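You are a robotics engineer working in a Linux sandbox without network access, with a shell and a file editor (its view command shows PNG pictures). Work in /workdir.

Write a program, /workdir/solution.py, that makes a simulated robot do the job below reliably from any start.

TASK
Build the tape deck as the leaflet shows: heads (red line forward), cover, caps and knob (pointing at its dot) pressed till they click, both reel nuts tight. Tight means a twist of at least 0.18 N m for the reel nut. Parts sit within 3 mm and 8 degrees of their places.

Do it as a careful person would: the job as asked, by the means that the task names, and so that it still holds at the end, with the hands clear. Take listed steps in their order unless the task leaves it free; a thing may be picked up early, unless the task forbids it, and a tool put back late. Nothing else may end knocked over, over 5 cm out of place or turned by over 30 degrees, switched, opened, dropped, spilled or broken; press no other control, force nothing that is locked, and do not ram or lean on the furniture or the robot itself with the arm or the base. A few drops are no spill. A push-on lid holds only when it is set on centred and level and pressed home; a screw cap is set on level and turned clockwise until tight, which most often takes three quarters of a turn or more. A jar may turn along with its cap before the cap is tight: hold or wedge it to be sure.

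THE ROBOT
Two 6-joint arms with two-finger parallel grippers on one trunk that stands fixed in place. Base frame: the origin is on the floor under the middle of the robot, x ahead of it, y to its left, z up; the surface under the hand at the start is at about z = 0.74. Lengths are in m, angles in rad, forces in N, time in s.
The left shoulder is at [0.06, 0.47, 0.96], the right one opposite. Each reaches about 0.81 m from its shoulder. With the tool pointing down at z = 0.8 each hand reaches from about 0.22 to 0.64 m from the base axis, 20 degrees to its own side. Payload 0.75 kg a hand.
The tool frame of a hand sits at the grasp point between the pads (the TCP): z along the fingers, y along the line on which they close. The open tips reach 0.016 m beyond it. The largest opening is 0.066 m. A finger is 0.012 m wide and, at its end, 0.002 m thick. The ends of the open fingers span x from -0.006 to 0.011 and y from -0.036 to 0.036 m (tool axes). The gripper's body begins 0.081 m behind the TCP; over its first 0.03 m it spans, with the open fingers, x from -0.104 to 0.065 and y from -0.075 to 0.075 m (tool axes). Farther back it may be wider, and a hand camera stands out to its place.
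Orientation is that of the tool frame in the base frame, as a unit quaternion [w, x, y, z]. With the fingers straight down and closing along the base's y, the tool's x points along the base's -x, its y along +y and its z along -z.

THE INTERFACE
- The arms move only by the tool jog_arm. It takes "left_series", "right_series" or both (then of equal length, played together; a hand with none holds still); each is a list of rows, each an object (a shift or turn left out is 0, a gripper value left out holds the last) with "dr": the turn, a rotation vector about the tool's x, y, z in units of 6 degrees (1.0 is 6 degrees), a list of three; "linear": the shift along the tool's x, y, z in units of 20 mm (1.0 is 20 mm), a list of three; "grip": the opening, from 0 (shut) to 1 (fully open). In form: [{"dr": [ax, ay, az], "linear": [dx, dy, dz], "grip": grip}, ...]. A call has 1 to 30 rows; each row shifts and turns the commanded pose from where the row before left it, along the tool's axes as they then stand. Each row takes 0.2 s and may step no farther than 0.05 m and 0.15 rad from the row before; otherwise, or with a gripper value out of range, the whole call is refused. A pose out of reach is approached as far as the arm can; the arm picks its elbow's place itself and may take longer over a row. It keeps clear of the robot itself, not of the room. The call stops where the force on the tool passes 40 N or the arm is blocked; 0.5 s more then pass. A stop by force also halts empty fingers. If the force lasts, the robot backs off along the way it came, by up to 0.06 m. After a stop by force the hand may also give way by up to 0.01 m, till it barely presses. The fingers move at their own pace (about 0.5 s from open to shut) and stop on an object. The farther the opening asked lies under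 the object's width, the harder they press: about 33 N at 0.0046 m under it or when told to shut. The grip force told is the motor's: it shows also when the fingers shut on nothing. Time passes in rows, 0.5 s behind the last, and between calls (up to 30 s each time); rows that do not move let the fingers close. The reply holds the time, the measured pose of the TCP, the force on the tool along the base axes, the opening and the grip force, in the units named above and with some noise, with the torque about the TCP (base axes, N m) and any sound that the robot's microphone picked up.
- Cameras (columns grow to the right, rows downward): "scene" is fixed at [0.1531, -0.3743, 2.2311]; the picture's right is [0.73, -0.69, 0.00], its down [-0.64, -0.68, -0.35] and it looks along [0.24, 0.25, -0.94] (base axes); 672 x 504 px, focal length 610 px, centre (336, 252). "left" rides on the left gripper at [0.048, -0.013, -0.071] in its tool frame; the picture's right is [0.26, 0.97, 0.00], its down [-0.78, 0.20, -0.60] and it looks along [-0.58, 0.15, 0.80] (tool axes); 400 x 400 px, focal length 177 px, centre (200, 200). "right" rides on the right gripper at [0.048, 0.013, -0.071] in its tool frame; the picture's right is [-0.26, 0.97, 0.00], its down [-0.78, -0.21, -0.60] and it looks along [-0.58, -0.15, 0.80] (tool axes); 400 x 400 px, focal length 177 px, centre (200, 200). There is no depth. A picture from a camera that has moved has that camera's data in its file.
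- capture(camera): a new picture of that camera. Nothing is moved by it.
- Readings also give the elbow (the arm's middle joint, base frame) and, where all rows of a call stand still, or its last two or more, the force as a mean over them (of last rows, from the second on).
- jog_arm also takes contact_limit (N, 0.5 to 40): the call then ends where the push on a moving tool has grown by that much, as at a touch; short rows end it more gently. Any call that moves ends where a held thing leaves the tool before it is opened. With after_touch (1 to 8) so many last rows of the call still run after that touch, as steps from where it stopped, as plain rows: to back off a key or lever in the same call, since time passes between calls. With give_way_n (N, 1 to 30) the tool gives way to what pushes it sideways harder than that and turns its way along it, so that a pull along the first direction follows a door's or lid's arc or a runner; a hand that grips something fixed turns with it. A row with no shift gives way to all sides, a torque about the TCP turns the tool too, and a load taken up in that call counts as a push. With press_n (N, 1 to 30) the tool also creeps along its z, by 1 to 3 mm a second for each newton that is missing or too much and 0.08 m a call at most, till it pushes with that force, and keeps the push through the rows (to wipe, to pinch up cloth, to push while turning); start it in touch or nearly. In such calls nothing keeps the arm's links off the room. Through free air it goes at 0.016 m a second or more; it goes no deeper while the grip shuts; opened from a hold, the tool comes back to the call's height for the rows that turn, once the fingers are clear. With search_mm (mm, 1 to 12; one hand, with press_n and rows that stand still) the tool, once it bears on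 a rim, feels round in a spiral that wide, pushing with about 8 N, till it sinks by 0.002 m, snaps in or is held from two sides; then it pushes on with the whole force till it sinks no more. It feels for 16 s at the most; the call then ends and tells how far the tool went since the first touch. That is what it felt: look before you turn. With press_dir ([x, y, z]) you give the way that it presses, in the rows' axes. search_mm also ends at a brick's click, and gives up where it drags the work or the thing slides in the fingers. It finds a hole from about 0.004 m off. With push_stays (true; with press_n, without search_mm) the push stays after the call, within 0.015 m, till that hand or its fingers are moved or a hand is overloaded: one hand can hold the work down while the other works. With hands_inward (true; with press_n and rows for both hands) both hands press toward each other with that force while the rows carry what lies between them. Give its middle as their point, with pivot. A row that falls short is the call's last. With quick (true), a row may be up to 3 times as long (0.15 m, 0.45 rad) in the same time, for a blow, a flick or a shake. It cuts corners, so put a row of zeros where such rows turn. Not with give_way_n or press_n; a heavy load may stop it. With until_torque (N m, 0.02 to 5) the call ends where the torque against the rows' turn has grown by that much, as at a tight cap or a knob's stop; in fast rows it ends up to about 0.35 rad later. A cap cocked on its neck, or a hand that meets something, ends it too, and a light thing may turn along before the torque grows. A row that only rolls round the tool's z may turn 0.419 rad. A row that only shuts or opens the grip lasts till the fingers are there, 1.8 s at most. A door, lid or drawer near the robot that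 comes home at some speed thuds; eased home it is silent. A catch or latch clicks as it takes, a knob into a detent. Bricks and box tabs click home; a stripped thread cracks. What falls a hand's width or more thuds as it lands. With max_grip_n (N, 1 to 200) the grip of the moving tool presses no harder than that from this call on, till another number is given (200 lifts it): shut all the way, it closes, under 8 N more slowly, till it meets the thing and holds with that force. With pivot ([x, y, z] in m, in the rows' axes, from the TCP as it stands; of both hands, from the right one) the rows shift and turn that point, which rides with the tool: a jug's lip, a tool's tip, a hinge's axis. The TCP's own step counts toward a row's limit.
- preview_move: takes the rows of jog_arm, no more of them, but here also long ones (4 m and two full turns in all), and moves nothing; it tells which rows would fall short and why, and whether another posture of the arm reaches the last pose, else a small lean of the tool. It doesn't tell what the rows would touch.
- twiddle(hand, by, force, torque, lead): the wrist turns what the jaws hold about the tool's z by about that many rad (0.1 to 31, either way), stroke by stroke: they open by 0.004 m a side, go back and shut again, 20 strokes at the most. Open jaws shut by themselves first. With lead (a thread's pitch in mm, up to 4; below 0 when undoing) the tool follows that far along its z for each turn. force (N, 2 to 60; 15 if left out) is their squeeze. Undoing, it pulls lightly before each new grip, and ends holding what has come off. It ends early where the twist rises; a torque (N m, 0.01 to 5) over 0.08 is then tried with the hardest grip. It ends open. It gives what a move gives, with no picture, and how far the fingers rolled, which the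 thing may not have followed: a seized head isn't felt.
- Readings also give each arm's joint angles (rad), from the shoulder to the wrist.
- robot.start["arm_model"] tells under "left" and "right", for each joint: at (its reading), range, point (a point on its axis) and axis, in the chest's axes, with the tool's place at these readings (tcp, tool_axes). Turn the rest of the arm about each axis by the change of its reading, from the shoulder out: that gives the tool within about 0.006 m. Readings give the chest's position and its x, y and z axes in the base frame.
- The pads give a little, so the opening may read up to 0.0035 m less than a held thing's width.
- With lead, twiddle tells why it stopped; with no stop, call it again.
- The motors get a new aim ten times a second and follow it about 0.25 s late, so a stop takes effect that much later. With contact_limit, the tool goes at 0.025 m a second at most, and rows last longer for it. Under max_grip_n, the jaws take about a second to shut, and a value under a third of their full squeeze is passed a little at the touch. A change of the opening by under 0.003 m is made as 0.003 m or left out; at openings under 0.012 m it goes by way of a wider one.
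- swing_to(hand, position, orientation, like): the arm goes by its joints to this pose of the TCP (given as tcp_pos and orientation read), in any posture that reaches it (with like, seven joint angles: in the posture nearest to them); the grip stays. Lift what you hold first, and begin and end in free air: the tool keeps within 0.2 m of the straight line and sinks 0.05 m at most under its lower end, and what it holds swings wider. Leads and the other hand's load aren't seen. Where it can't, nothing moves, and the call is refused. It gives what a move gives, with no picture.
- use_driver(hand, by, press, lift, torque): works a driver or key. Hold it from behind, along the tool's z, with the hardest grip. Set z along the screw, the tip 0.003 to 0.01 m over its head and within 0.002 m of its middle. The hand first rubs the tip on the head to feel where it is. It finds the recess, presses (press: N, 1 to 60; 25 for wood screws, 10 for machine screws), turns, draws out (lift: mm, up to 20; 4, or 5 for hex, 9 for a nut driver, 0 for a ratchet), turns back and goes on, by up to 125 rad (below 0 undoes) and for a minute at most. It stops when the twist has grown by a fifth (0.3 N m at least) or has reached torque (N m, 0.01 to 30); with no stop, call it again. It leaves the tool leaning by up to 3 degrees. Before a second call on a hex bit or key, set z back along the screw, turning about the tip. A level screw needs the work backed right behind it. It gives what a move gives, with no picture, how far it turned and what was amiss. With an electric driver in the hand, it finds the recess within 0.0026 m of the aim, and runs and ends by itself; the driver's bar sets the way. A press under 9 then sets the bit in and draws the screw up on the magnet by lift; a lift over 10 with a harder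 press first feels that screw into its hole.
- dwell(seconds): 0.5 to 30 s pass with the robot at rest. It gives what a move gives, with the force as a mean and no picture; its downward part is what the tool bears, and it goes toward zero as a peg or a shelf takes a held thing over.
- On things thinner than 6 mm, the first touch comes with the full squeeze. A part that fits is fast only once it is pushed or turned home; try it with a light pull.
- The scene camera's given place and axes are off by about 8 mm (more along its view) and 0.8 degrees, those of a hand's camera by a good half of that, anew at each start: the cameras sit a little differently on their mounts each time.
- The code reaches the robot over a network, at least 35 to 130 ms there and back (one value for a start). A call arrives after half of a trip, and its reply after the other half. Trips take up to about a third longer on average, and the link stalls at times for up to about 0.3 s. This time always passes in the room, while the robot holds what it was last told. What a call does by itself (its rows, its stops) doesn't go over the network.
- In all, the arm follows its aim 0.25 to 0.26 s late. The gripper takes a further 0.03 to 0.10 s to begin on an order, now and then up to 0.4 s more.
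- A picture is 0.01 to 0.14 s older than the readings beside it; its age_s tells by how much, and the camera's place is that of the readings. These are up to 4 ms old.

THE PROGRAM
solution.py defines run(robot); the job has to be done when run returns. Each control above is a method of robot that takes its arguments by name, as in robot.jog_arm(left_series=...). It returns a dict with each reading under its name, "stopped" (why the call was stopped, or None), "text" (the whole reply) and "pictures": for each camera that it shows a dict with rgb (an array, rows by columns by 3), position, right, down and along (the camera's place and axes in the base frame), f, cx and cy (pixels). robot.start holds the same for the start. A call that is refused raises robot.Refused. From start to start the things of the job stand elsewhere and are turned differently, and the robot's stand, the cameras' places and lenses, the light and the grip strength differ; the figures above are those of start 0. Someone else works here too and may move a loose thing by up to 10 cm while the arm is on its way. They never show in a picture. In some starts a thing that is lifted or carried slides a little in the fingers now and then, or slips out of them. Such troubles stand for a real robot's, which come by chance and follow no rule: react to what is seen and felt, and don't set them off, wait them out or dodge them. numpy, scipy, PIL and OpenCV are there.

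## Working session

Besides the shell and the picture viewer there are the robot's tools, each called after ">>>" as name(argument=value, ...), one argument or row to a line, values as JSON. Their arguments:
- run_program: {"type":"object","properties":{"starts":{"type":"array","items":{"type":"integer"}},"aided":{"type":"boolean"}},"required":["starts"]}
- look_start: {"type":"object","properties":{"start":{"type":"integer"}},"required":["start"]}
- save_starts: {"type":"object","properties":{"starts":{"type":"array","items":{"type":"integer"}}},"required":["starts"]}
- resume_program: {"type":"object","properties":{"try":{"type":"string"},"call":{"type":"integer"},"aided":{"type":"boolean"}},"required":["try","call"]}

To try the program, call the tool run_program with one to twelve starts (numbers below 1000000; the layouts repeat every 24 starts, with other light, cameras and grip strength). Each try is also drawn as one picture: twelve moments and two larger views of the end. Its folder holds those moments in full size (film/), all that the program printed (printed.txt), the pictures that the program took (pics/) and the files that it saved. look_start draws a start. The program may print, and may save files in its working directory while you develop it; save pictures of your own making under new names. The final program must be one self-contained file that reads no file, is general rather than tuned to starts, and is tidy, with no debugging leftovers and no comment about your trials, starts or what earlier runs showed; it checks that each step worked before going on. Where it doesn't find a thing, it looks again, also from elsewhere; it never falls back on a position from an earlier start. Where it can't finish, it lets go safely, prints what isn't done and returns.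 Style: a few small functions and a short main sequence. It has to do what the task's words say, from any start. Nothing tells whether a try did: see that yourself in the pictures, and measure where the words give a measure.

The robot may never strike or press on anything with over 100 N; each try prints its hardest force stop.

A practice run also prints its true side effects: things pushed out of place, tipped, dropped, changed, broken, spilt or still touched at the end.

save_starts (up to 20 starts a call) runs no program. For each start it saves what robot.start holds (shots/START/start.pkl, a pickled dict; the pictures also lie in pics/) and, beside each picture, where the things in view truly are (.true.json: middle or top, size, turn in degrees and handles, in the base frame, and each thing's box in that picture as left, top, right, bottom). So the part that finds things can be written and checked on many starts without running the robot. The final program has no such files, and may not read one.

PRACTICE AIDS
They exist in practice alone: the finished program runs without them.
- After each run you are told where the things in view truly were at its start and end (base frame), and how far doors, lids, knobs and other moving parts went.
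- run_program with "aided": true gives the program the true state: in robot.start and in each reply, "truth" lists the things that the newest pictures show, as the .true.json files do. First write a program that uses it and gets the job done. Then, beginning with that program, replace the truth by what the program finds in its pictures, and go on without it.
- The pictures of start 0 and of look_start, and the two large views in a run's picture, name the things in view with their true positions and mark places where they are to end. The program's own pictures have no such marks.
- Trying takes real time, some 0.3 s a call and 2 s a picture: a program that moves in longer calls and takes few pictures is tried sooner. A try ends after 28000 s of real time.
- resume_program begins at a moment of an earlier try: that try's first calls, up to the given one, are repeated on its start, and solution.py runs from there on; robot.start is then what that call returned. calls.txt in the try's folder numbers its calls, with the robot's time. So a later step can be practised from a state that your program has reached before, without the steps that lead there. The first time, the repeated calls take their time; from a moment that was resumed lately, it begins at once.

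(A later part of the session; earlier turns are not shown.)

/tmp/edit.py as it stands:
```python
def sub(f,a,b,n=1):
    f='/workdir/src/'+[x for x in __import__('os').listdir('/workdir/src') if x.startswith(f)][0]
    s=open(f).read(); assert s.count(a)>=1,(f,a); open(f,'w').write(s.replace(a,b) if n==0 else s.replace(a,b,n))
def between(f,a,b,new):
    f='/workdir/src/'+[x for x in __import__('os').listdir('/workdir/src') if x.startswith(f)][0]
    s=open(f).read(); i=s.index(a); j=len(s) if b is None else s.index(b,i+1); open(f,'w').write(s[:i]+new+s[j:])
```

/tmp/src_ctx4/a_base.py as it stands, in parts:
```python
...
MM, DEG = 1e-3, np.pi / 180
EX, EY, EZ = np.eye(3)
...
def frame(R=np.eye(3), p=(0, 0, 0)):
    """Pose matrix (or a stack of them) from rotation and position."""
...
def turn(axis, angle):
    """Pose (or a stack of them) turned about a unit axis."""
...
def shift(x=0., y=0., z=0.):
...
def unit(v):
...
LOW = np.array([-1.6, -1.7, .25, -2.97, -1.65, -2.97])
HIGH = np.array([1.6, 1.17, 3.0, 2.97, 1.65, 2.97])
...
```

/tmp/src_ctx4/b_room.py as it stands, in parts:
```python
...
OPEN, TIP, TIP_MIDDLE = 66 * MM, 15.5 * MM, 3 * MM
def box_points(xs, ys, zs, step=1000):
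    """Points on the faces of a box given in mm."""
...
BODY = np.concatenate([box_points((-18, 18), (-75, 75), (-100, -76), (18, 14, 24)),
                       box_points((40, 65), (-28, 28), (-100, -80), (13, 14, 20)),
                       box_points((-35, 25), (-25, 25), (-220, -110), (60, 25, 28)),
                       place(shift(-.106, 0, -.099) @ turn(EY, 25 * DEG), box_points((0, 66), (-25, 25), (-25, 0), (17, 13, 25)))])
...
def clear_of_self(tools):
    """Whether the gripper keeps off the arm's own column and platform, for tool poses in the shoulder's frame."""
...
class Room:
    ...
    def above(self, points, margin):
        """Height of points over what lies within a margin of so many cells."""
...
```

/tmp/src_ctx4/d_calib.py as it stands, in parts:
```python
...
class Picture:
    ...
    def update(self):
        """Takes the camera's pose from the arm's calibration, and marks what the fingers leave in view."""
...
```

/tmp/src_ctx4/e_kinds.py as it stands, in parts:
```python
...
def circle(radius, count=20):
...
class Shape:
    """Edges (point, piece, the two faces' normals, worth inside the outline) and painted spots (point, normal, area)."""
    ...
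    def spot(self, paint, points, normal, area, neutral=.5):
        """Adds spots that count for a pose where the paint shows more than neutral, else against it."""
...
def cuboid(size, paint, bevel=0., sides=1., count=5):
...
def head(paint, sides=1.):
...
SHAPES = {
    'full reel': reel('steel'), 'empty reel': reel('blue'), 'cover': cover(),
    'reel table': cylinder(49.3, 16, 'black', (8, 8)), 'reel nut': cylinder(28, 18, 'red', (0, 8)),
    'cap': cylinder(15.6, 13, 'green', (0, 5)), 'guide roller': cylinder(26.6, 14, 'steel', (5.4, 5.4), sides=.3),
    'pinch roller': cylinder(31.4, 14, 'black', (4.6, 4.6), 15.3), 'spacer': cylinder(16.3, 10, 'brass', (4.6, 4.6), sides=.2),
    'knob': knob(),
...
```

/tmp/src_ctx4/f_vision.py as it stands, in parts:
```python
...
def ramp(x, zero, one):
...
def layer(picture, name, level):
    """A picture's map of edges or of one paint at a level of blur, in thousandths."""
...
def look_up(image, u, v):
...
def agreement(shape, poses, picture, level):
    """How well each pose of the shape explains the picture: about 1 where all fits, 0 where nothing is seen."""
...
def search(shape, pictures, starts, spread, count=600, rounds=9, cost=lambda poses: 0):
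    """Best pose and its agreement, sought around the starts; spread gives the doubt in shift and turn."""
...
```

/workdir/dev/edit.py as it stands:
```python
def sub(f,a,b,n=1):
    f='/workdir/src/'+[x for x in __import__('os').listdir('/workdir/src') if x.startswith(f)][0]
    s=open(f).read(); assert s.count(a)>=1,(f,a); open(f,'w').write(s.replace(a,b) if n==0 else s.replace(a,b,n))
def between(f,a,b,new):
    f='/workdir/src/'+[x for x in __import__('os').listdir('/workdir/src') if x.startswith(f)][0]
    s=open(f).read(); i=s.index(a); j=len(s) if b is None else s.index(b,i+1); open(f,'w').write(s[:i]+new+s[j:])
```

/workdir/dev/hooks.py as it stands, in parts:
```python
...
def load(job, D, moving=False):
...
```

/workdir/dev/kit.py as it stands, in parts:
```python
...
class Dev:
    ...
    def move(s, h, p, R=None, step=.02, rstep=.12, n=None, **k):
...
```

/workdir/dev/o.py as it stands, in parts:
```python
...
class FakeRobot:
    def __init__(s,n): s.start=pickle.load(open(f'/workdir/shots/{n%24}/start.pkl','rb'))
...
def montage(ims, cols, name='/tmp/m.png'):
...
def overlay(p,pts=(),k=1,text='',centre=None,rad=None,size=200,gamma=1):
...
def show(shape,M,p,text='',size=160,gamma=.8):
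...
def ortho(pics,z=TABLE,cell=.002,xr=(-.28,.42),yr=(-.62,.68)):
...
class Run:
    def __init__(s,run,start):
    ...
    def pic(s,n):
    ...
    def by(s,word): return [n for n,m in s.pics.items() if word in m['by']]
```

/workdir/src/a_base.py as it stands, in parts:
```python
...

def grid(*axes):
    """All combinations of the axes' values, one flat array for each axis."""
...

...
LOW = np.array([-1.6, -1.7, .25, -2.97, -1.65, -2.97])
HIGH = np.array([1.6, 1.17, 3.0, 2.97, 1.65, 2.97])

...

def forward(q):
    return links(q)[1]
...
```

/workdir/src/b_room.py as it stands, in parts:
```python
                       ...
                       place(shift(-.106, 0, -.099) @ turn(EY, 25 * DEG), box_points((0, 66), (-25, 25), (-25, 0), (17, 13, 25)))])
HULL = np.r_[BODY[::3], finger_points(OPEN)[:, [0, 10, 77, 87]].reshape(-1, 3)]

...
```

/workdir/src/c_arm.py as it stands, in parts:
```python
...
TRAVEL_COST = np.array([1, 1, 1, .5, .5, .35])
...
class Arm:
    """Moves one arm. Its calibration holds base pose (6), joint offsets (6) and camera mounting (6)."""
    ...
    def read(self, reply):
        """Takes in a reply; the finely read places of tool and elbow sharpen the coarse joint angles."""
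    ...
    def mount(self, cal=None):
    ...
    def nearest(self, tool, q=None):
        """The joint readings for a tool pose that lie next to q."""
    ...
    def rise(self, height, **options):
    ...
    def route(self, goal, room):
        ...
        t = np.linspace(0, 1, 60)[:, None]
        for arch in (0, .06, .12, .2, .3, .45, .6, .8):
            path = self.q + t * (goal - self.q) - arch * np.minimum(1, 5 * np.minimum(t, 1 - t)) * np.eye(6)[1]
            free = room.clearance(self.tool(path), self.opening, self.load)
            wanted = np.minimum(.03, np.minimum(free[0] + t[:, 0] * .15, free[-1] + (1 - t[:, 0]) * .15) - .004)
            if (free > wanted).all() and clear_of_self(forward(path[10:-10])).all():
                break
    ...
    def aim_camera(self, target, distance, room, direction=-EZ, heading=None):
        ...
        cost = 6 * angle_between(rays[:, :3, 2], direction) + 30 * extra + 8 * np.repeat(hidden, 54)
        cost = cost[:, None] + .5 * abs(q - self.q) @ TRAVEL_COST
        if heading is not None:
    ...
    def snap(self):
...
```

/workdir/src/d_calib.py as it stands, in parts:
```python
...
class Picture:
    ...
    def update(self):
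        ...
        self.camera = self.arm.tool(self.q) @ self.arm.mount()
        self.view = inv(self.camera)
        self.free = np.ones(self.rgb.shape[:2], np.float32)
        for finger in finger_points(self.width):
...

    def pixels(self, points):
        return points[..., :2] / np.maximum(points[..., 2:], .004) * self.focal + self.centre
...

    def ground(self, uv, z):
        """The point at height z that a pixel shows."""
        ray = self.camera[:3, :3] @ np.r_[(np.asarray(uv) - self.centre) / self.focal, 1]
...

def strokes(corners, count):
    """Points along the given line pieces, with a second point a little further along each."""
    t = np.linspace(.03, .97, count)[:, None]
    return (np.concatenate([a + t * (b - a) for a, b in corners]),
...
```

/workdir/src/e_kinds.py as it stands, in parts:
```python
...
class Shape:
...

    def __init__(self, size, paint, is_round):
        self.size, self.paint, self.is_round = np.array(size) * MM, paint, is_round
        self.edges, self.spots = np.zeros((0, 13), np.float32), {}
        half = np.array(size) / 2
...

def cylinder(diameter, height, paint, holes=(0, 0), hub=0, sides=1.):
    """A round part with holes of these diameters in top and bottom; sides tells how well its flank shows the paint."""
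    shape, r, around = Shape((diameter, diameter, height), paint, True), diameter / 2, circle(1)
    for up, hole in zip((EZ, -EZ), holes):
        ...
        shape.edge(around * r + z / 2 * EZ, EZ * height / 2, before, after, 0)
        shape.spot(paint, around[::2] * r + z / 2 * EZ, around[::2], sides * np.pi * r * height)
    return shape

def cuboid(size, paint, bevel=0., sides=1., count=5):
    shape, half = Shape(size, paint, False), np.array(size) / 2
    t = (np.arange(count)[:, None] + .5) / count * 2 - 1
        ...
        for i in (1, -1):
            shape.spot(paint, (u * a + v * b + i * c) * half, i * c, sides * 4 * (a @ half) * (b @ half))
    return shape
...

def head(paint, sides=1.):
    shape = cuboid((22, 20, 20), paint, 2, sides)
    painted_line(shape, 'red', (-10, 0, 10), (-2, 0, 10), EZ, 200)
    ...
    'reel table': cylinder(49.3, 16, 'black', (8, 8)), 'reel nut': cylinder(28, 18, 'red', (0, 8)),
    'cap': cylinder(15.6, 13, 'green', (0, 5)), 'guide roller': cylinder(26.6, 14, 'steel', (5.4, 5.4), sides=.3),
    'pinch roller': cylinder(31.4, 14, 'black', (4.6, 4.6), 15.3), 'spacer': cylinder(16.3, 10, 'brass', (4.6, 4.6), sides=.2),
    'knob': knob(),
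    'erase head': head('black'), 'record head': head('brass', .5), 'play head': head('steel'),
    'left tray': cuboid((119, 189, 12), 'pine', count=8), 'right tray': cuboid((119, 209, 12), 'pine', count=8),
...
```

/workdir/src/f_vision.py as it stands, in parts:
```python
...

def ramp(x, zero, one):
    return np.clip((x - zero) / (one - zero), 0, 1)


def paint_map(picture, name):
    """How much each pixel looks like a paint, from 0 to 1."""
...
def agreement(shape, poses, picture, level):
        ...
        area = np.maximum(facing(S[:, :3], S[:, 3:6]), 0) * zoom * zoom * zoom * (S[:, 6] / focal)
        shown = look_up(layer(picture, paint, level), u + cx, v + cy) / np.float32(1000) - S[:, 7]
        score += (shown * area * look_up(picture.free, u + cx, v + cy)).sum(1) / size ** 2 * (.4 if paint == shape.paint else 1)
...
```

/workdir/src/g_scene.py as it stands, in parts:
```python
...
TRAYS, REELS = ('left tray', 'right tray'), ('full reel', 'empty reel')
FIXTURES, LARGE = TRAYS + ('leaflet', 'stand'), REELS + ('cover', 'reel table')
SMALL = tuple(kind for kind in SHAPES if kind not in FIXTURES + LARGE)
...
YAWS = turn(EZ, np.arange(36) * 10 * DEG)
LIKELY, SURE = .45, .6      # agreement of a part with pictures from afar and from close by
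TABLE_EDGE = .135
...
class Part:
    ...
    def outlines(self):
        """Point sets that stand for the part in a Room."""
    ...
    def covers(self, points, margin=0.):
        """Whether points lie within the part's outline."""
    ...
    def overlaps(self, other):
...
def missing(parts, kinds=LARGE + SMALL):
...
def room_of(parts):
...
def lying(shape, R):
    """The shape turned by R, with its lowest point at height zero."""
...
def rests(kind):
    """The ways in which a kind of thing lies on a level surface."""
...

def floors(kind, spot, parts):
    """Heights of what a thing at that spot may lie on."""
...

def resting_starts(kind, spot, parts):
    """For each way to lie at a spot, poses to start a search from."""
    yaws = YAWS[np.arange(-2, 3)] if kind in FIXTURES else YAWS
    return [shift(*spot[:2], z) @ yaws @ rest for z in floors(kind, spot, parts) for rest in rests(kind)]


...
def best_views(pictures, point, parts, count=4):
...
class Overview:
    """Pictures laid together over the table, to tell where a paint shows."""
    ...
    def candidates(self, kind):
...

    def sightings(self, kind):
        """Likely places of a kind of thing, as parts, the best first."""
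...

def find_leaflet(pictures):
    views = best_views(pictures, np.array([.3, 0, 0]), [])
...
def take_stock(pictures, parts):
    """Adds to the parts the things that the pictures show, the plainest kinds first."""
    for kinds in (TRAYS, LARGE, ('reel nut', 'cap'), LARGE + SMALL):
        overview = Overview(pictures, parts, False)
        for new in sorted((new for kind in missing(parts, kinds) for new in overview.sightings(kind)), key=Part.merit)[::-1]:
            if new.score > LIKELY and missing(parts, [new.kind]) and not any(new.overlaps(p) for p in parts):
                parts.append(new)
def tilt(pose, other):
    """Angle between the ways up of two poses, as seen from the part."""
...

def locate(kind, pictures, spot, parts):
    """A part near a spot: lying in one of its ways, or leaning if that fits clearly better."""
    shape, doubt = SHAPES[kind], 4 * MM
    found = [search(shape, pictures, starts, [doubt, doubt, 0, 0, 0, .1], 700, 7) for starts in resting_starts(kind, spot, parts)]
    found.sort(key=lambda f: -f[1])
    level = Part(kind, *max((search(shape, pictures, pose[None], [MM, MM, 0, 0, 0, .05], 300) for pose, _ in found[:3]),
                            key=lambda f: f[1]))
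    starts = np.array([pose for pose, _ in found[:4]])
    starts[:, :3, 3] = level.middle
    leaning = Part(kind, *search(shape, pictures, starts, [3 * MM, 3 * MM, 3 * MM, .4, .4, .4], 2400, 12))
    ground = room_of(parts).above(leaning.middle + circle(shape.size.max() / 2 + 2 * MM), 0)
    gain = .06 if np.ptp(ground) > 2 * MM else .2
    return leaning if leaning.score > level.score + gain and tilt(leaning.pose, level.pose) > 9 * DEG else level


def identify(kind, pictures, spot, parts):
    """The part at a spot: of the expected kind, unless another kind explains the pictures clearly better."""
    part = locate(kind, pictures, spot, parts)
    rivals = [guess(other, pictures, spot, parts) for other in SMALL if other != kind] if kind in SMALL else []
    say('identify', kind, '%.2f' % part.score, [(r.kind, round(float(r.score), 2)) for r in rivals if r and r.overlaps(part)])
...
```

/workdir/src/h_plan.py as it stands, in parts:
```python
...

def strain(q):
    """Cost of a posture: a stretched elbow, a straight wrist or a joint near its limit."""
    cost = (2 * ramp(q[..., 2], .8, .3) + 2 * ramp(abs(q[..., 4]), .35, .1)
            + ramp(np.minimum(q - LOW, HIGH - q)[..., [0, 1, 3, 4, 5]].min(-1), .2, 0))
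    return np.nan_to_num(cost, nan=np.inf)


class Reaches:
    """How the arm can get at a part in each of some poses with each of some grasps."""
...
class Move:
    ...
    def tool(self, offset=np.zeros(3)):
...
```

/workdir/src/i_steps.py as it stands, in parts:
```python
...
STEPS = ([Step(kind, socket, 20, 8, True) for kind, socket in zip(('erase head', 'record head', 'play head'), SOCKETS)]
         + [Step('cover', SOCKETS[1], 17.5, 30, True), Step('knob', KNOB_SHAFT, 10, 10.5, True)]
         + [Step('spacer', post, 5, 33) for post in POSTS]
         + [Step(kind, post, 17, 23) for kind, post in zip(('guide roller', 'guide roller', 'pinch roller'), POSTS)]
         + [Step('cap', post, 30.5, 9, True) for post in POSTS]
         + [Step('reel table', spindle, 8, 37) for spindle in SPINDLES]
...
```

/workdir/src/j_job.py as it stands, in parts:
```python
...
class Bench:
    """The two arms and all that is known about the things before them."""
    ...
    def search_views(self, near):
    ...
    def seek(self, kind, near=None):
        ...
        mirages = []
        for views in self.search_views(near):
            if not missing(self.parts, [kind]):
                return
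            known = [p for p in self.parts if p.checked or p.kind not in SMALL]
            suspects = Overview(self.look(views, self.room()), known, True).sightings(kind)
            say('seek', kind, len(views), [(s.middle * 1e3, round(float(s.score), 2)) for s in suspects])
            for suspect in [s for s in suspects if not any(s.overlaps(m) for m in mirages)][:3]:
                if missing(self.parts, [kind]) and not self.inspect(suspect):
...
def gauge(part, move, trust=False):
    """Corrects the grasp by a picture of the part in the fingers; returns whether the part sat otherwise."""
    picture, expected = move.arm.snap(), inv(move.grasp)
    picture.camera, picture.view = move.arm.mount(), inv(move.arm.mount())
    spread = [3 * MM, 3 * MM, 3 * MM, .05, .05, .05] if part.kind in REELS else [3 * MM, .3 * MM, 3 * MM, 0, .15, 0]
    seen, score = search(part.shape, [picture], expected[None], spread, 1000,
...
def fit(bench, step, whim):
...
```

View /tmp/m.png

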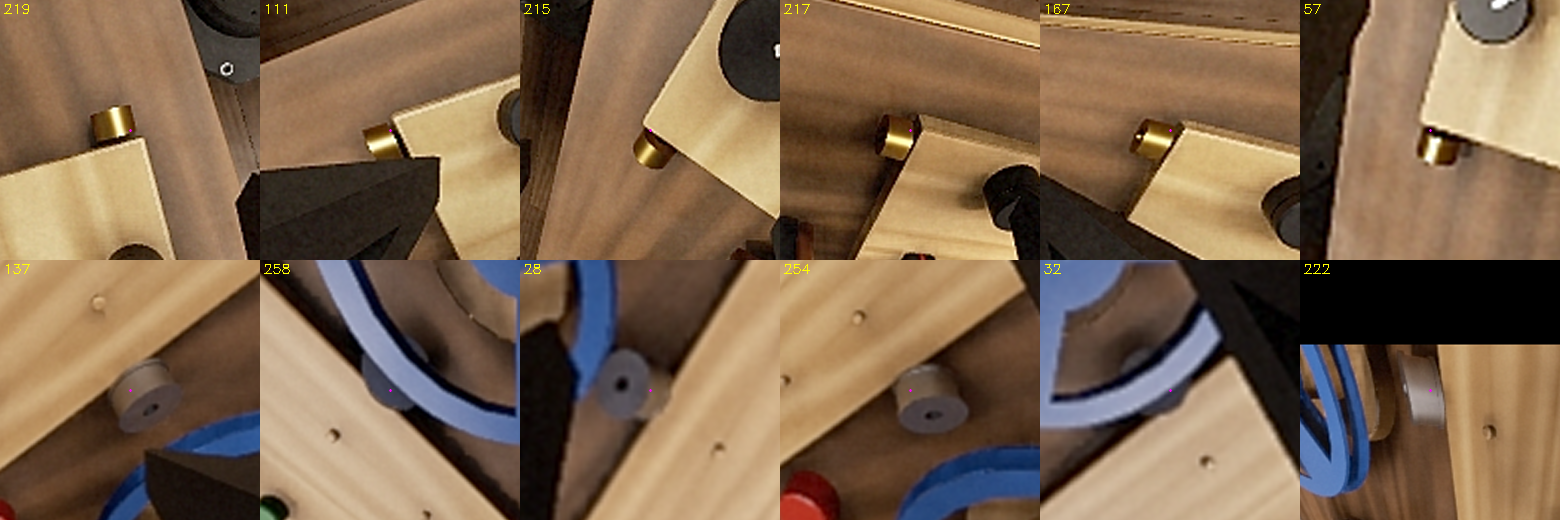

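```bash
cd /workdir && cat > /tmp/a.py <<'E'
exec(open('/workdir/dev/o.py').read())
ims=[]
for s,kind,X,ns in ((50,'spacer',[-.1944,.196,-.0664],[215,217,219,57]),(53,'guide roller',[ 0.020,-0.298,-0.061],[137,254,28,222])):
    R=Run(20,s); D=pickle.load(open(R.dir+'/stock.pkl','rb')); parts=[Part(d['kind'],d['pose'],d['score']) for d in D['parts']]
    P=[R.pic(n) for n in ns]; spot=np.array(X); shape=SHAPES[kind]
    t=time.time(); starts=frame(Rotation.random(300).as_matrix(),spot); M,sc=search(shape,P,starts,[.004,.004,.004,.1,.1,.1],3000,12); print(M[:3,3],M[2,:3],sc,time.time()-t,[agreement(shape,M[None],p,2)[0] for p in P])
    for p in P: ims.append(show(shape,M,p,size=200))
    for p in P:
        q=copy.copy(p); q.rgb=np.dstack([layer(p,shape.paint,2)*.255,norm(np.float32(layer(p,'edges',2)),axis=-1)*.255,layer(p,'hole',2)*.255]).clip(0,255).astype(np.float32); ims.append(overlay(q,centre=M[:3,3],rad=shape.size.max()*.6+.012,size=200))
    PP=[R.pic(n) for n in R.by('look') if 84<n<146]
    ov=Overview(PP,[p for p in parts if p.kind not in SMALL],True); c=ov.candidates(kind); print([ (i,x) for i,x in enumerate(c) if norm(x-spot)<.02], len(c))
montage(ims,8)
E
python3 /tmp/a.py
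```

```text
[-0.195  0.194 -0.067] [0.921 0.254 0.295] 0.3523847 0.4527256488800049 [np.float32(0.34663922), np.float32(0.28161132), np.float32(0.49663365), np.float32(0.28519744)]
[(3, array([-0.197,  0.197, -0.062]))] 14
[ 0.021 -0.299 -0.061] [ 0.026 -0.543  0.84 ] 0.5924324 0.4178011417388916 [np.float32(0.54247755), np.float32(0.641581), np.float32(0.5499852), np.float32(0.63613063)]
[(14, array([ 0.025, -0.298, -0.062]))] 20
```

View /tmp/m.png

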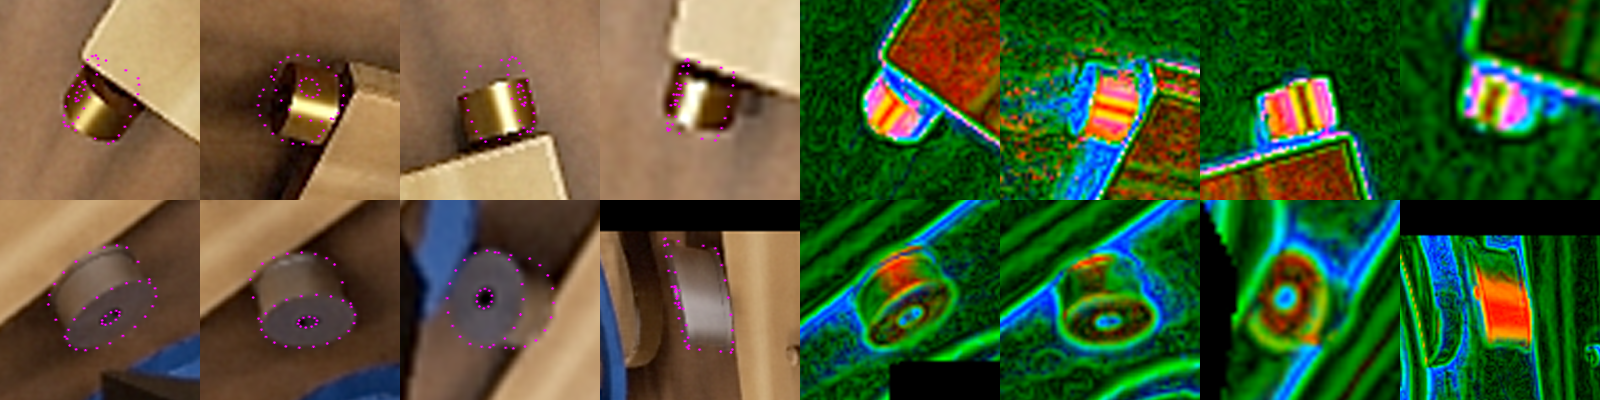

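```bash
cd /workdir && python3 - <<'E'
exec(open('/workdir/dev/edit.py').read())
sub('e_','''    def __init__(self, size, paint, is_round):
        self.size, self.paint, self.is_round = np.array(size) * MM, paint, is_round
''','''    def __init__(self, size, paint, is_round, mirror=False):
        """A mirror shows its paint only where it reflects what is above."""
        self.size, self.paint, self.is_round, self.mirror = np.array(size) * MM, paint, is_round, mirror
''')
sub('e_','''hub=0, sides=1.):
    """A round part with holes of these diameters in top and bottom; sides tells how well its flank shows the paint."""
    shape, r, around = Shape((diameter, diameter, height), paint, True), diameter / 2, circle(1)''','''hub=0, mirror=False):
    """A round part with holes of these diameters in top and bottom."""
    shape, r, around = Shape((diameter, diameter, height), paint, True, mirror), diameter / 2, circle(1)''')
sub('e_',"around[::2], sides * np.pi * r * height)","around[::2], np.pi * r * height)")
sub('e_',"bevel=0., sides=1., count=5):\n    shape, half = Shape(size, paint, False)","bevel=0., mirror=False, count=5):\n    shape, half = Shape(size, paint, False, mirror)")
sub('e_',"sides * 4 * (a @ half)","4 * (a @ half)")
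sub('e_',"def head(paint, sides=1.):\n    shape = cuboid((22, 20, 20), paint, 2, sides)","def head(paint, mirror=False):\n    shape = cuboid((22, 20, 20), paint, 2, mirror)")
sub('e_',"sides=.3","mirror=True"); sub('e_',"sides=.2","mirror=True"); sub('e_',"head('brass', .5)","head('brass', True)")
sub('f_',"""        shown = look_up(layer(picture, paint, level)""","""        if shape.mirror and paint != 'red' and paint != 'green':
            view, up = unit(eye), np.float32(picture.up @ poses[:, :3, :3])
            area *= .2 + .8 * ramp(2 * (view @ S[:, 3:6].T) * (up @ S[:, 3:6].T) - (view * up).sum(1)[:, None], -.1, .3)
        shown = look_up(layer(picture, paint, level)""")
sub('f_',"if shape.mirror and paint != 'red' and paint != 'green':","if shape.mirror and paint in (shape.paint, 'hole'):")
sub('d_',"        self.view = inv(self.camera)\n","        self.view, self.up = inv(self.camera), EZ\n")
sub('d_','''    def pixels(self, points):''','''    def from_hand(self):
        """Makes the tool's frame the one in which the picture is used."""
        self.camera, self.view, self.up = self.arm.mount(), inv(self.arm.mount()), self.arm.tool(self.q)[2, :3]
        return self

    def pixels(self, points):''')
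between('d_','''
    def ground(self''','''

def strokes''','')
sub('j_',"""    picture, expected = move.arm.snap(), inv(move.grasp)
    picture.camera, picture.view = move.arm.mount(), inv(move.arm.mount())
""","""    picture, expected = move.arm.snap().from_hand(), inv(move.grasp)
""")
sub('g_',"LIKELY, SURE = .45, .6 ","LIKELY, SURE = .45, .5 ")
sub('g_','''def floors(kind''','''def leanings(kind):
    """Ways in which a small round part may lean on something."""
    tilts = (20, 35, 55) if kind in SMALL and SHAPES[kind].is_round else ()
    return [lying(SHAPES[kind], turn(EX, tilt * DEG)) for tilt in tilts]


def floors(kind''')
sub('g_','''def resting_starts(kind, spot, parts):
    """For each way to lie at a spot, poses to start a search from."""
    yaws = YAWS[np.arange(-2, 3)] if kind in FIXTURES else YAWS
    return [shift(*spot[:2], z) @ yaws @ rest for z in floors(kind, spot, parts) for rest in rests(kind)]
''','''def resting_starts(kind, spot, parts, ways):
    """For each of some ways to lie at a spot, poses to start a search from."""
    yaws = YAWS[np.arange(-2, 3)] if kind in FIXTURES else YAWS
    return [shift(*spot[:2], z) @ yaws @ way for z in floors(kind, spot, parts) for way in ways]
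''')
between('g_','    def sightings(self','def find_leaflet','''    def sightings(self, kind, ways):
        """Likely places of a kind of thing that lies in one of these ways, as parts, the best first."""
        spots = [s for s in self.candidates(kind) if not any(p.covers(s) for p in self.parts if p.kind not in FIXTURES)]
        found, distinct = [guess(kind, best_views(self.pictures, s, self.parts), s, self.parts, ways) for s in spots], []
        for part in sorted(filter(None, found), key=lambda part: -part.score):
            if not any(part.overlaps(p) for p in self.parts + distinct):
                distinct.append(part)
        return distinct


def guess(kind, pictures, spot, parts, ways):
    """A part of that kind near the spot, if the pictures allow for one."""
    if pictures:
        starts, doubt = np.concatenate(resting_starts(kind, spot, parts, ways)), .002 + .1 * SHAPES[kind].scale
        pose, score = search(SHAPES[kind], pictures[:2], starts, [doubt, doubt, 0, 0, 0, .1], max(400, 2 * len(starts)), 4)
        if score > .5 * LIKELY:
            starts[:, :2, 3] = pose[:2, 3]
            return Part(kind, *search(SHAPES[kind], pictures, starts, [doubt / 2, doubt / 2, 0, 0, 0, .1], 900))


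''')
sub('g_',"""        for new in sorted((new for kind in missing(parts, kinds) for new in overview.sightings(kind)), key=Part.merit)[::-1]:
""","""        found = [new for kind in missing(parts, kinds) for new in overview.sightings(kind, rests(kind))]
        for new in sorted(found, key=Part.merit, reverse=True):
""")
between('g_','def locate','def identify','''def locate(kind, pictures, spot, parts):
    """A part near a spot: lying in one of its ways, or leaning if that fits clearly better."""
    def fits(ways, parts):
        found = [search(shape, pictures, starts, [4 * MM, 4 * MM, 0, 0, 0, .1], 700, 7) for starts in resting_starts(kind, spot, parts, ways)]
        return [pose for pose, _ in sorted(found, key=lambda f: -f[1])]
    shape = SHAPES[kind]
    poses = fits(rests(kind), parts)
    level = max((Part(kind, *search(shape, pictures, pose[None], [MM, MM, 0, 0, 0, .05], 300)) for pose in poses[:3]), key=Part.merit)
    starts = np.array(poses[:4])
    starts[:, :3, 3] = level.middle
    leaning = max((Part(kind, *search(shape, pictures, np.array(s), [2 * MM, 2 * MM, 2 * MM, a, a, a], 1800, 12))
                   for s, a in ((starts, .4), (fits(leanings(kind), [])[:2], .1)) if len(s)), key=Part.merit)
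    ground = room_of(parts).above(leaning.middle + circle(shape.size.max() / 2 + 2 * MM), 0)
    gain = .06 if np.ptp(ground) > 2 * MM else .2
    return leaning if leaning.score > level.score + gain and tilt(leaning.pose, level.pose) > 9 * DEG else level


''')
sub('g_',"guess(other, pictures, spot, parts) for","guess(other, pictures, spot, parts, rests(other)) for")
sub('j_',".sightings(kind)",".sightings(kind, rests(kind) + leanings(kind))")
sub('j_',"mirages)][:3]:","mirages)][:4]:")
sub('j_',"[(s.middle * 1e3, round(float(s.score), 2)) for s in suspects]","*['%s %.2f' % (np.int32(s.middle * 1e3), s.score) for s in suspects[:6]]")
# arm
sub('a_',"HIGH = np.array([1.6, 1.17, 3.0,","HIGH = np.array([1.6, 1.17, 2.85,")
sub('a_',"""def forward(q):""",'''def strain(q):
    """Cost of a posture: a stretched elbow, a straight wrist or a joint near its limit."""
    cost = (2 * ramp(q[..., 2], .8, .3) + 2 * ramp(abs(q[..., 4]), .35, .1)
            + ramp(np.minimum(q - LOW, HIGH - q).min(-1), .2, 0))
    return np.nan_to_num(cost, nan=np.inf)


def forward(q):''')
between('h_','def strain(q)','class Reaches','')
sub('f_','''def ramp(x, zero, one):
    return np.clip((x - zero) / (one - zero), 0, 1)


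''','')
sub('a_','def grid(*axes):','''def ramp(x, zero, one):
    return np.clip((x - zero) / (one - zero), 0, 1)


def grid(*axes):''')
sub('c_',"""        for arch in (0, .06, .12, .2, .3, .45, .6, .8):
            path = self.q + t * (goal - self.q) - arch * np.minimum(1, 5 * np.minimum(t, 1 - t)) * np.eye(6)[1]
""","""        for arch, joint in zip(*grid([0, .06, .12, .2, .3, .45, .6, .8, 1.1], [1, 2])):
            path = self.q + t * (goal - self.q) - arch * np.minimum(1, 5 * np.minimum(t, 1 - t)) * np.eye(6)[joint]
""")
sub('c_',"if (free > wanted).all() and clear_of_self(forward(path[10:-10])).all():","if (free > wanted).all() and (path > LOW - .08).all() and clear_of_self(forward(path[10:-10])).all():")
sub('c_',"cost = cost[:, None] + .5 * abs(q - self.q) @ TRAVEL_COST","cost = cost[:, None] + .5 * abs(q - self.q) @ TRAVEL_COST + .7 * strain(q)")
sub('b_',"HULL = np.r_[BODY[::3],","HULL = np.r_[BODY[::3], box_points((-35, 25), (-25, 25), (-230, -220)),")
E
cat > dev/t_loc.py <<'E'
exec(open('/workdir/dev/o.py').read())
def stock(R,name='stock.pkl'):
    D=pickle.load(open(R.dir+'/'+name,'rb')); o=[]
    for d in D['parts']: p=Part(d['kind'],d['pose'],d['score']); p.__dict__.update(d); o.append(p)
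    return o
ims=[]
for s,kind,X,ns in ((50,'spacer',[-.1944,.196,-.0664],[215,217,219]),(53,'guide roller',[ 0.020,-0.298,-0.061],[137,254,28,222])):
    R=Run(20,s); parts=stock(R); P=[R.pic(n) for n in ns]; t=time.time(); p=identify(kind,P,np.array(X),parts); print(p.kind,p.middle,p.pose[2,:3],p.score,time.time()-t)
    ims+=[show(p.shape,p.pose,v,size=200) for v in P]
    PP=[R.pic(n) for n in R.by('look') if 84<n<146]; t=time.time()
    print([(np.int32(x.middle*1e3),round(float(x.score),2)) for x in Overview(PP,[p for p in parts if p.kind not in SMALL],True).sightings(kind,rests(kind)+leanings(kind))],time.time()-t)
montage(ims,7)
E
python3 dev/t_loc.py
```

```text
identify spacer 0.63 []
spacer [-0.194  0.195 -0.067] [0.258 0.965 0.049] 0.63461417 0.9034304618835449
[(array([-75, 304, -57], dtype=int32), 1.01), (array([  70, -518,  -65], dtype=int32), 0.97), (array([ 26, 459, -65], dtype=int32), 0.61), (array([ 26, 407, -64], dtype=int32), 0.52), (array([-198,  194,  -66], dtype=int32), 0.44), (array([-198,  211,  -54], dtype=int32), 0.35), (array([-74, 376, -66], dtype=int32), 0.29), (array([-133, -408,  -64], dtype=int32), 0.24), (array([-75, 335, -64], dtype=int32), 0.19), (array([137, 289, -65], dtype=int32), 0.1)] 3.25972580909729
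identify guide roller 0.63 [('knob', 0.34), ('erase head', 0.38)]
guide roller [ 0.021 -0.299 -0.061] [-0.028  0.548  0.836] 0.62952477 1.2136240005493164
[(array([-188, -269,  -67], dtype=int32), 1.44), (array([-166,  188,  -67], dtype=int32), 0.62), (array([  21, -298,  -61], dtype=int32), 0.59), (array([-48, 316, -51], dtype=int32), 0.48), (array([  5, 154,  13], dtype=int32), 0.46), (array([ -78, -259,  -55], dtype=int32), 0.35), (array([270, 234, -59], dtype=int32), 0.31), (array([267, 188, -59], dtype=int32), 0.29), (array([ 327, -168,  -61], dtype=int32), 0.28), (array([ 23, 221, -67], dtype=int32), 0.24), (array([265, 162, -59], dtype=int32), 0.15), (array([117, 155,  13], dtype=int32), 0.08)] 3.0611300468444824
```

View /tmp/m.png

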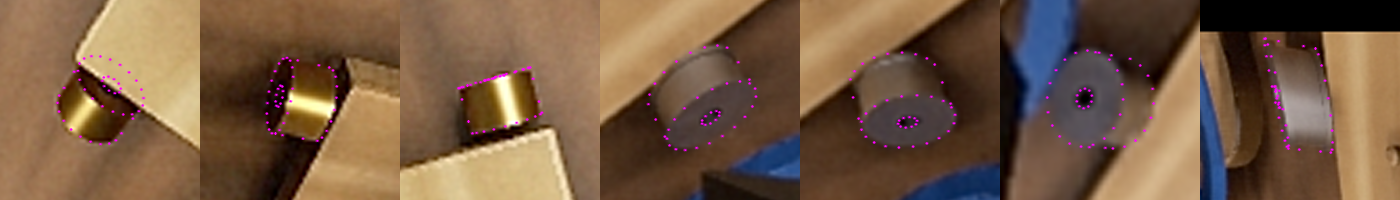

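```bash
cd /workdir && python3 - <<'E'
exec(open('/workdir/dev/edit.py').read())
sub('g_',"""    for kinds in (TRAYS, LARGE, ('reel nut', 'cap'), LARGE + SMALL):
        overview = Overview(pictures, parts, False)
        found = [new for kind in missing(parts, kinds) for new in overview.sightings(kind, rests(kind))]
""","""    for kinds, ways in ((TRAYS, rests), (LARGE, rests), (('reel nut', 'cap'), rests), (SMALL, rests), (SMALL, all_ways)):
        overview = Overview(pictures, parts, False)
        found = [new for kind in missing(parts, kinds) for new in overview.sightings(kind, ways(kind))]
""")
sub('g_','''def floors(kind''','''def all_ways(kind):
    return rests(kind) + leanings(kind)


def floors(kind''')
sub('j_',"rests(kind) + leanings(kind)","all_ways(kind)")
sub('j_',"for views in self.search_views(near):","for effort, views in enumerate(self.search_views(near)):")
sub('j_',"if p.checked or p.kind not in SMALL]","if effort < 3 or p.checked or p.kind not in SMALL]")
s=open('/workdir/dev/o.py').read()
if 'def stock' not in s: open('/workdir/dev/o.py','a').write('''
def note(**k): pass
def stock(d,name='stock.pkl'):
    D=pickle.load(open(getattr(d,'dir',d)+'/'+name,'rb')); o=[]
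    for d in D['parts']: p=Part(d['kind'],d['pose'],d['score']); p.__dict__.update(d); o.append(p)
    return o
def bench_of(start,names=('inspected.pkl','stock.pkl')):
    for name in names:
        fs=sorted(glob.glob(f'/workdir/runs/*_start{start}/{name}'))
        if fs: break
    b=Bench(FakeRobot(start)); D=pickle.load(open(fs[-1],'rb'))
    for a,d in zip(b.arms,D['arms']): a.__dict__.update({k:v for k,v in d.items() if k in('cal','doubt','nominal_mount','white')})
    b.parts=stock(os.path.dirname(fs[-1]),name); return b
''')
E
cat > dev/dry.py <<'E'
"""Dry run: perfect vision and motion. dry.py [-v] starts..."""
exec(open('/workdir/dev/o.py').read())
import traceback
V='-v' in sys.argv; G={}; log=[]
def say(*a):
    if V: print(*a)
    if a[0]=='move': log.append(' %s%d%s[%.0f]'%(a[1][0],np.degrees(np.arccos(-a[3][2])),'/' if a[7][2]<.99 else '',float(a[8].split()[1])))
    if a[0]=='next': log.append('>%d%s'%(np.degrees(np.arccos(-a[6][2])),'' if a[1] else '_'))
    if a[0]=='stroke': log.append(' %s%s'%(a[1][0],a[2][6:]))
    if a[0]=='TROUBLE': log.append(' !!'+str(a[1]))
def follow(self,path,**o):
    path=np.array(path)
    if len(path) and abs(np.diff(np.r_[[self.q],path],axis=0)).max()>.6: log.append(' JUMP(%s)'%sys._getframe(2).f_code.co_name)
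    self.q=path[-1].copy(); self.reply=dict(self.reply,stopped=None)
    if 'until_torque' in o: G['n']=G.get('n',0)+1; self.reply['stopped']='x' if G['n']%5 in(4,0) else None
    return self.reply
Arm.follow=follow
def settle(self,goal,**k): self.q=self.nearest(goal); return True
Arm.settle=settle
def press(self,force,rows=2,**o): self.rise(-G.pop('h',0)); self.clicked=True; self.reply['stopped']='x'
Arm.press=press
def grip(self,w,**o): self.opening,self.load=min(w,OPEN),None; self.width=self.opening if w else G.get('w',0)
Arm.grip=grip
class Pic:
    n=0
    def from_hand(s): return s
Arm.snap=lambda self:Pic()
def search(shape,pics,starts,*a,**k): return starts[0].copy(),1.
def agreement(*a): return [1.]
_approach,_line_up,_inspect=approach,line_up,Bench.inspect
def approach(move,hull): G['w']=.012 if move.lift is not move.way else move.width; _approach(move,hull)
def line_up(part,move,h): G['h']=h-.002; _line_up(part,move,h)
def inspect(self,s): G['s']=s; return _inspect(self,s)
Bench.inspect=inspect
def identify(kind,*a): return Part(kind,G['s'].pose,1.)
_print=print
def print(*a):
    if V or 'view is left' in str(a[0]): _print(*a)
for s in [int(a) for a in sys.argv[1:] if a[0]!='-']:
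    b=bench_of(s); log.clear(); t=time.time()
    for step in STEPS:
        log.append(' | '+step.kind[:4])
        if not any(p.kind==step.kind and not p.fitted for p in b.parts): log.append(' MISSING'); continue
        try: fit(b,step,0)
        except Trouble as e:
            log.append(' !!FAIL '+str(e))
            if V: traceback.print_exc()
            p=min([p for p in b.parts if p.kind==step.kind and not p.fitted],key=lambda p:norm(p.middle-step.goal[:3,3])); log.append(' at %s'%np.int32(p.middle*1e3)); p.pose=step.goal; p.fitted=True
            for a in b.arms: a.grip(OPEN); a.q=np.r_[0,-.75,1.9,0,1,0]
    _print(s,'%.0fs'%(time.time()-t),''.join(log),flush=True)
E
export OMP_NUM_THREADS=1 OPENBLAS_NUM_THREADS=1; time python3 dev/dry.py 48 2>&1 | tail -20
```

```text
48 26s  | eras l30[4]>59 | reco l10[6]>10_ r50[3]>40 | play !!FAIL no way to grasp the play head at [366 369 -63] | cove l30[1]>29 | knob l7[0]>7 | spac l7[0]>7 | spac l7[3]>7_ r0[0]>0 | spac l44[3]>44 | guid r37[2]>37 | guid r7[0]>7 | pinc r7[0]>7 | cap r37[2]>37 | cap r7[0]>7 | cap r7[0]>7 | reel l37[2]>37 | reel r30[1]>29 | full l65/[5]>94 | empt r65/[5]>94 | reel r45[2]>44 l80 | reel r22[0]>22 r120
real	0m26.617s
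user	0m26.026s
sys	0m0.540s
```

```bash
cd /workdir && cat > dev/t_survey.py <<'E'
exec(open('/workdir/dev/o.py').read())
ims=[]
for r,s in [tuple(map(int,a.split('.'))) for a in sys.argv[1:]]:
    R=Run(r,s); D=pickle.load(open(R.dir+'/stock.pkl','rb')); S=[R.pic(n) for n in R.by('look<survey')]; t=time.time()
    parts=[p for p in stock(R) if p.kind=='leaflet']; take_stock(S,parts); t=time.time()-t
    im=ortho(S)
    for p in parts:
        for o in p.outlines():
            uv=np.c_[(.68-o[:,1])/.002,(.42-o[:,0])/.002]; cv2.polylines(im,[cv2.convexHull(np.int32(uv))],True,(255,0,255))
        u=p.pose[:3,3]; cv2.putText(im,p.kind[:3]+'%d'%(p.score*10),(int((.68-u[1])/.002)+6,int((.42-u[0])/.002)-5),0,.4,(0,255,255))
    cv2.putText(im,str(s),(5,20),0,.7,(0,255,0),2); ims.append(im)
    print(s,'%.1fs'%t,'missing',missing(parts,TRAYS+LARGE+SMALL),'low',[(p.kind,round(float(p.score),2)) for p in sorted(parts,key=lambda p:p.score)[:4]])
    D['parts']=[{k:v for k,v in p.__dict__.items() if k!='shape'} for p in parts]; pickle.dump(D,open(R.dir+'/stock.pkl','wb'))
montage(ims,3,os.environ.get('M','/tmp/m.png'))
E
export OMP_NUM_THREADS=1 OPENBLAS_NUM_THREADS=1; (M=/tmp/m2.png python3 dev/t_survey.py 20.54 20.55 20.56 20.57 20.58 20.59 > /tmp/o2 2>&1 &) ; python3 dev/t_survey.py 20.48 20.49 20.50 20.51 20.52 20.53; sleep 5; cat /tmp/o2
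```

```text
48 9.9s missing [] low [('leaflet', 0.25), ('left tray', 0.88), ('right tray', 0.89), ('full reel', 0.92)]
49 9.6s missing [] low [('leaflet', 0.29), ('erase head', 0.6), ('full reel', 0.68), ('spacer', 0.92)]
50 10.6s missing ['spacer'] low [('leaflet', 0.31), ('erase head', 0.76), ('full reel', 0.89), ('left tray', 0.92)]
51 9.5s missing [] low [('leaflet', 0.26), ('record head', 0.64), ('empty reel', 0.88), ('full reel', 0.92)]
52 8.8s missing ['cover'] low [('leaflet', 0.16), ('spacer', 0.86), ('full reel', 0.89), ('left tray', 1.0)]
53 11.1s missing [] low [('leaflet', 0.25), ('guide roller', 0.5), ('empty reel', 0.85), ('left tray', 0.93)]
54 8.9s missing [] low [('leaflet', 0.2), ('full reel', 0.87), ('knob', 0.93), ('right tray', 0.94)]
55 9.2s missing [] low [('leaflet', 0.33), ('erase head', 0.59), ('right tray', 0.85), ('left tray', 0.95)]
56 8.3s missing [] low [('leaflet', 0.25), ('empty reel', 0.7), ('left tray', 0.83), ('erase head', 0.93)]
57 9.3s missing [] low [('leaflet', 0.23), ('full reel', 0.79), ('left tray', 0.95), ('empty reel', 0.95)]
58 9.3s missing [] low [('leaflet', 0.29), ('spacer', 0.56), ('full reel', 0.77), ('empty reel', 0.8)]
59 9.6s missing [] low [('leaflet', 0.29), ('pinch roller', 0.6), ('empty reel', 0.75), ('play head', 0.76)]
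```

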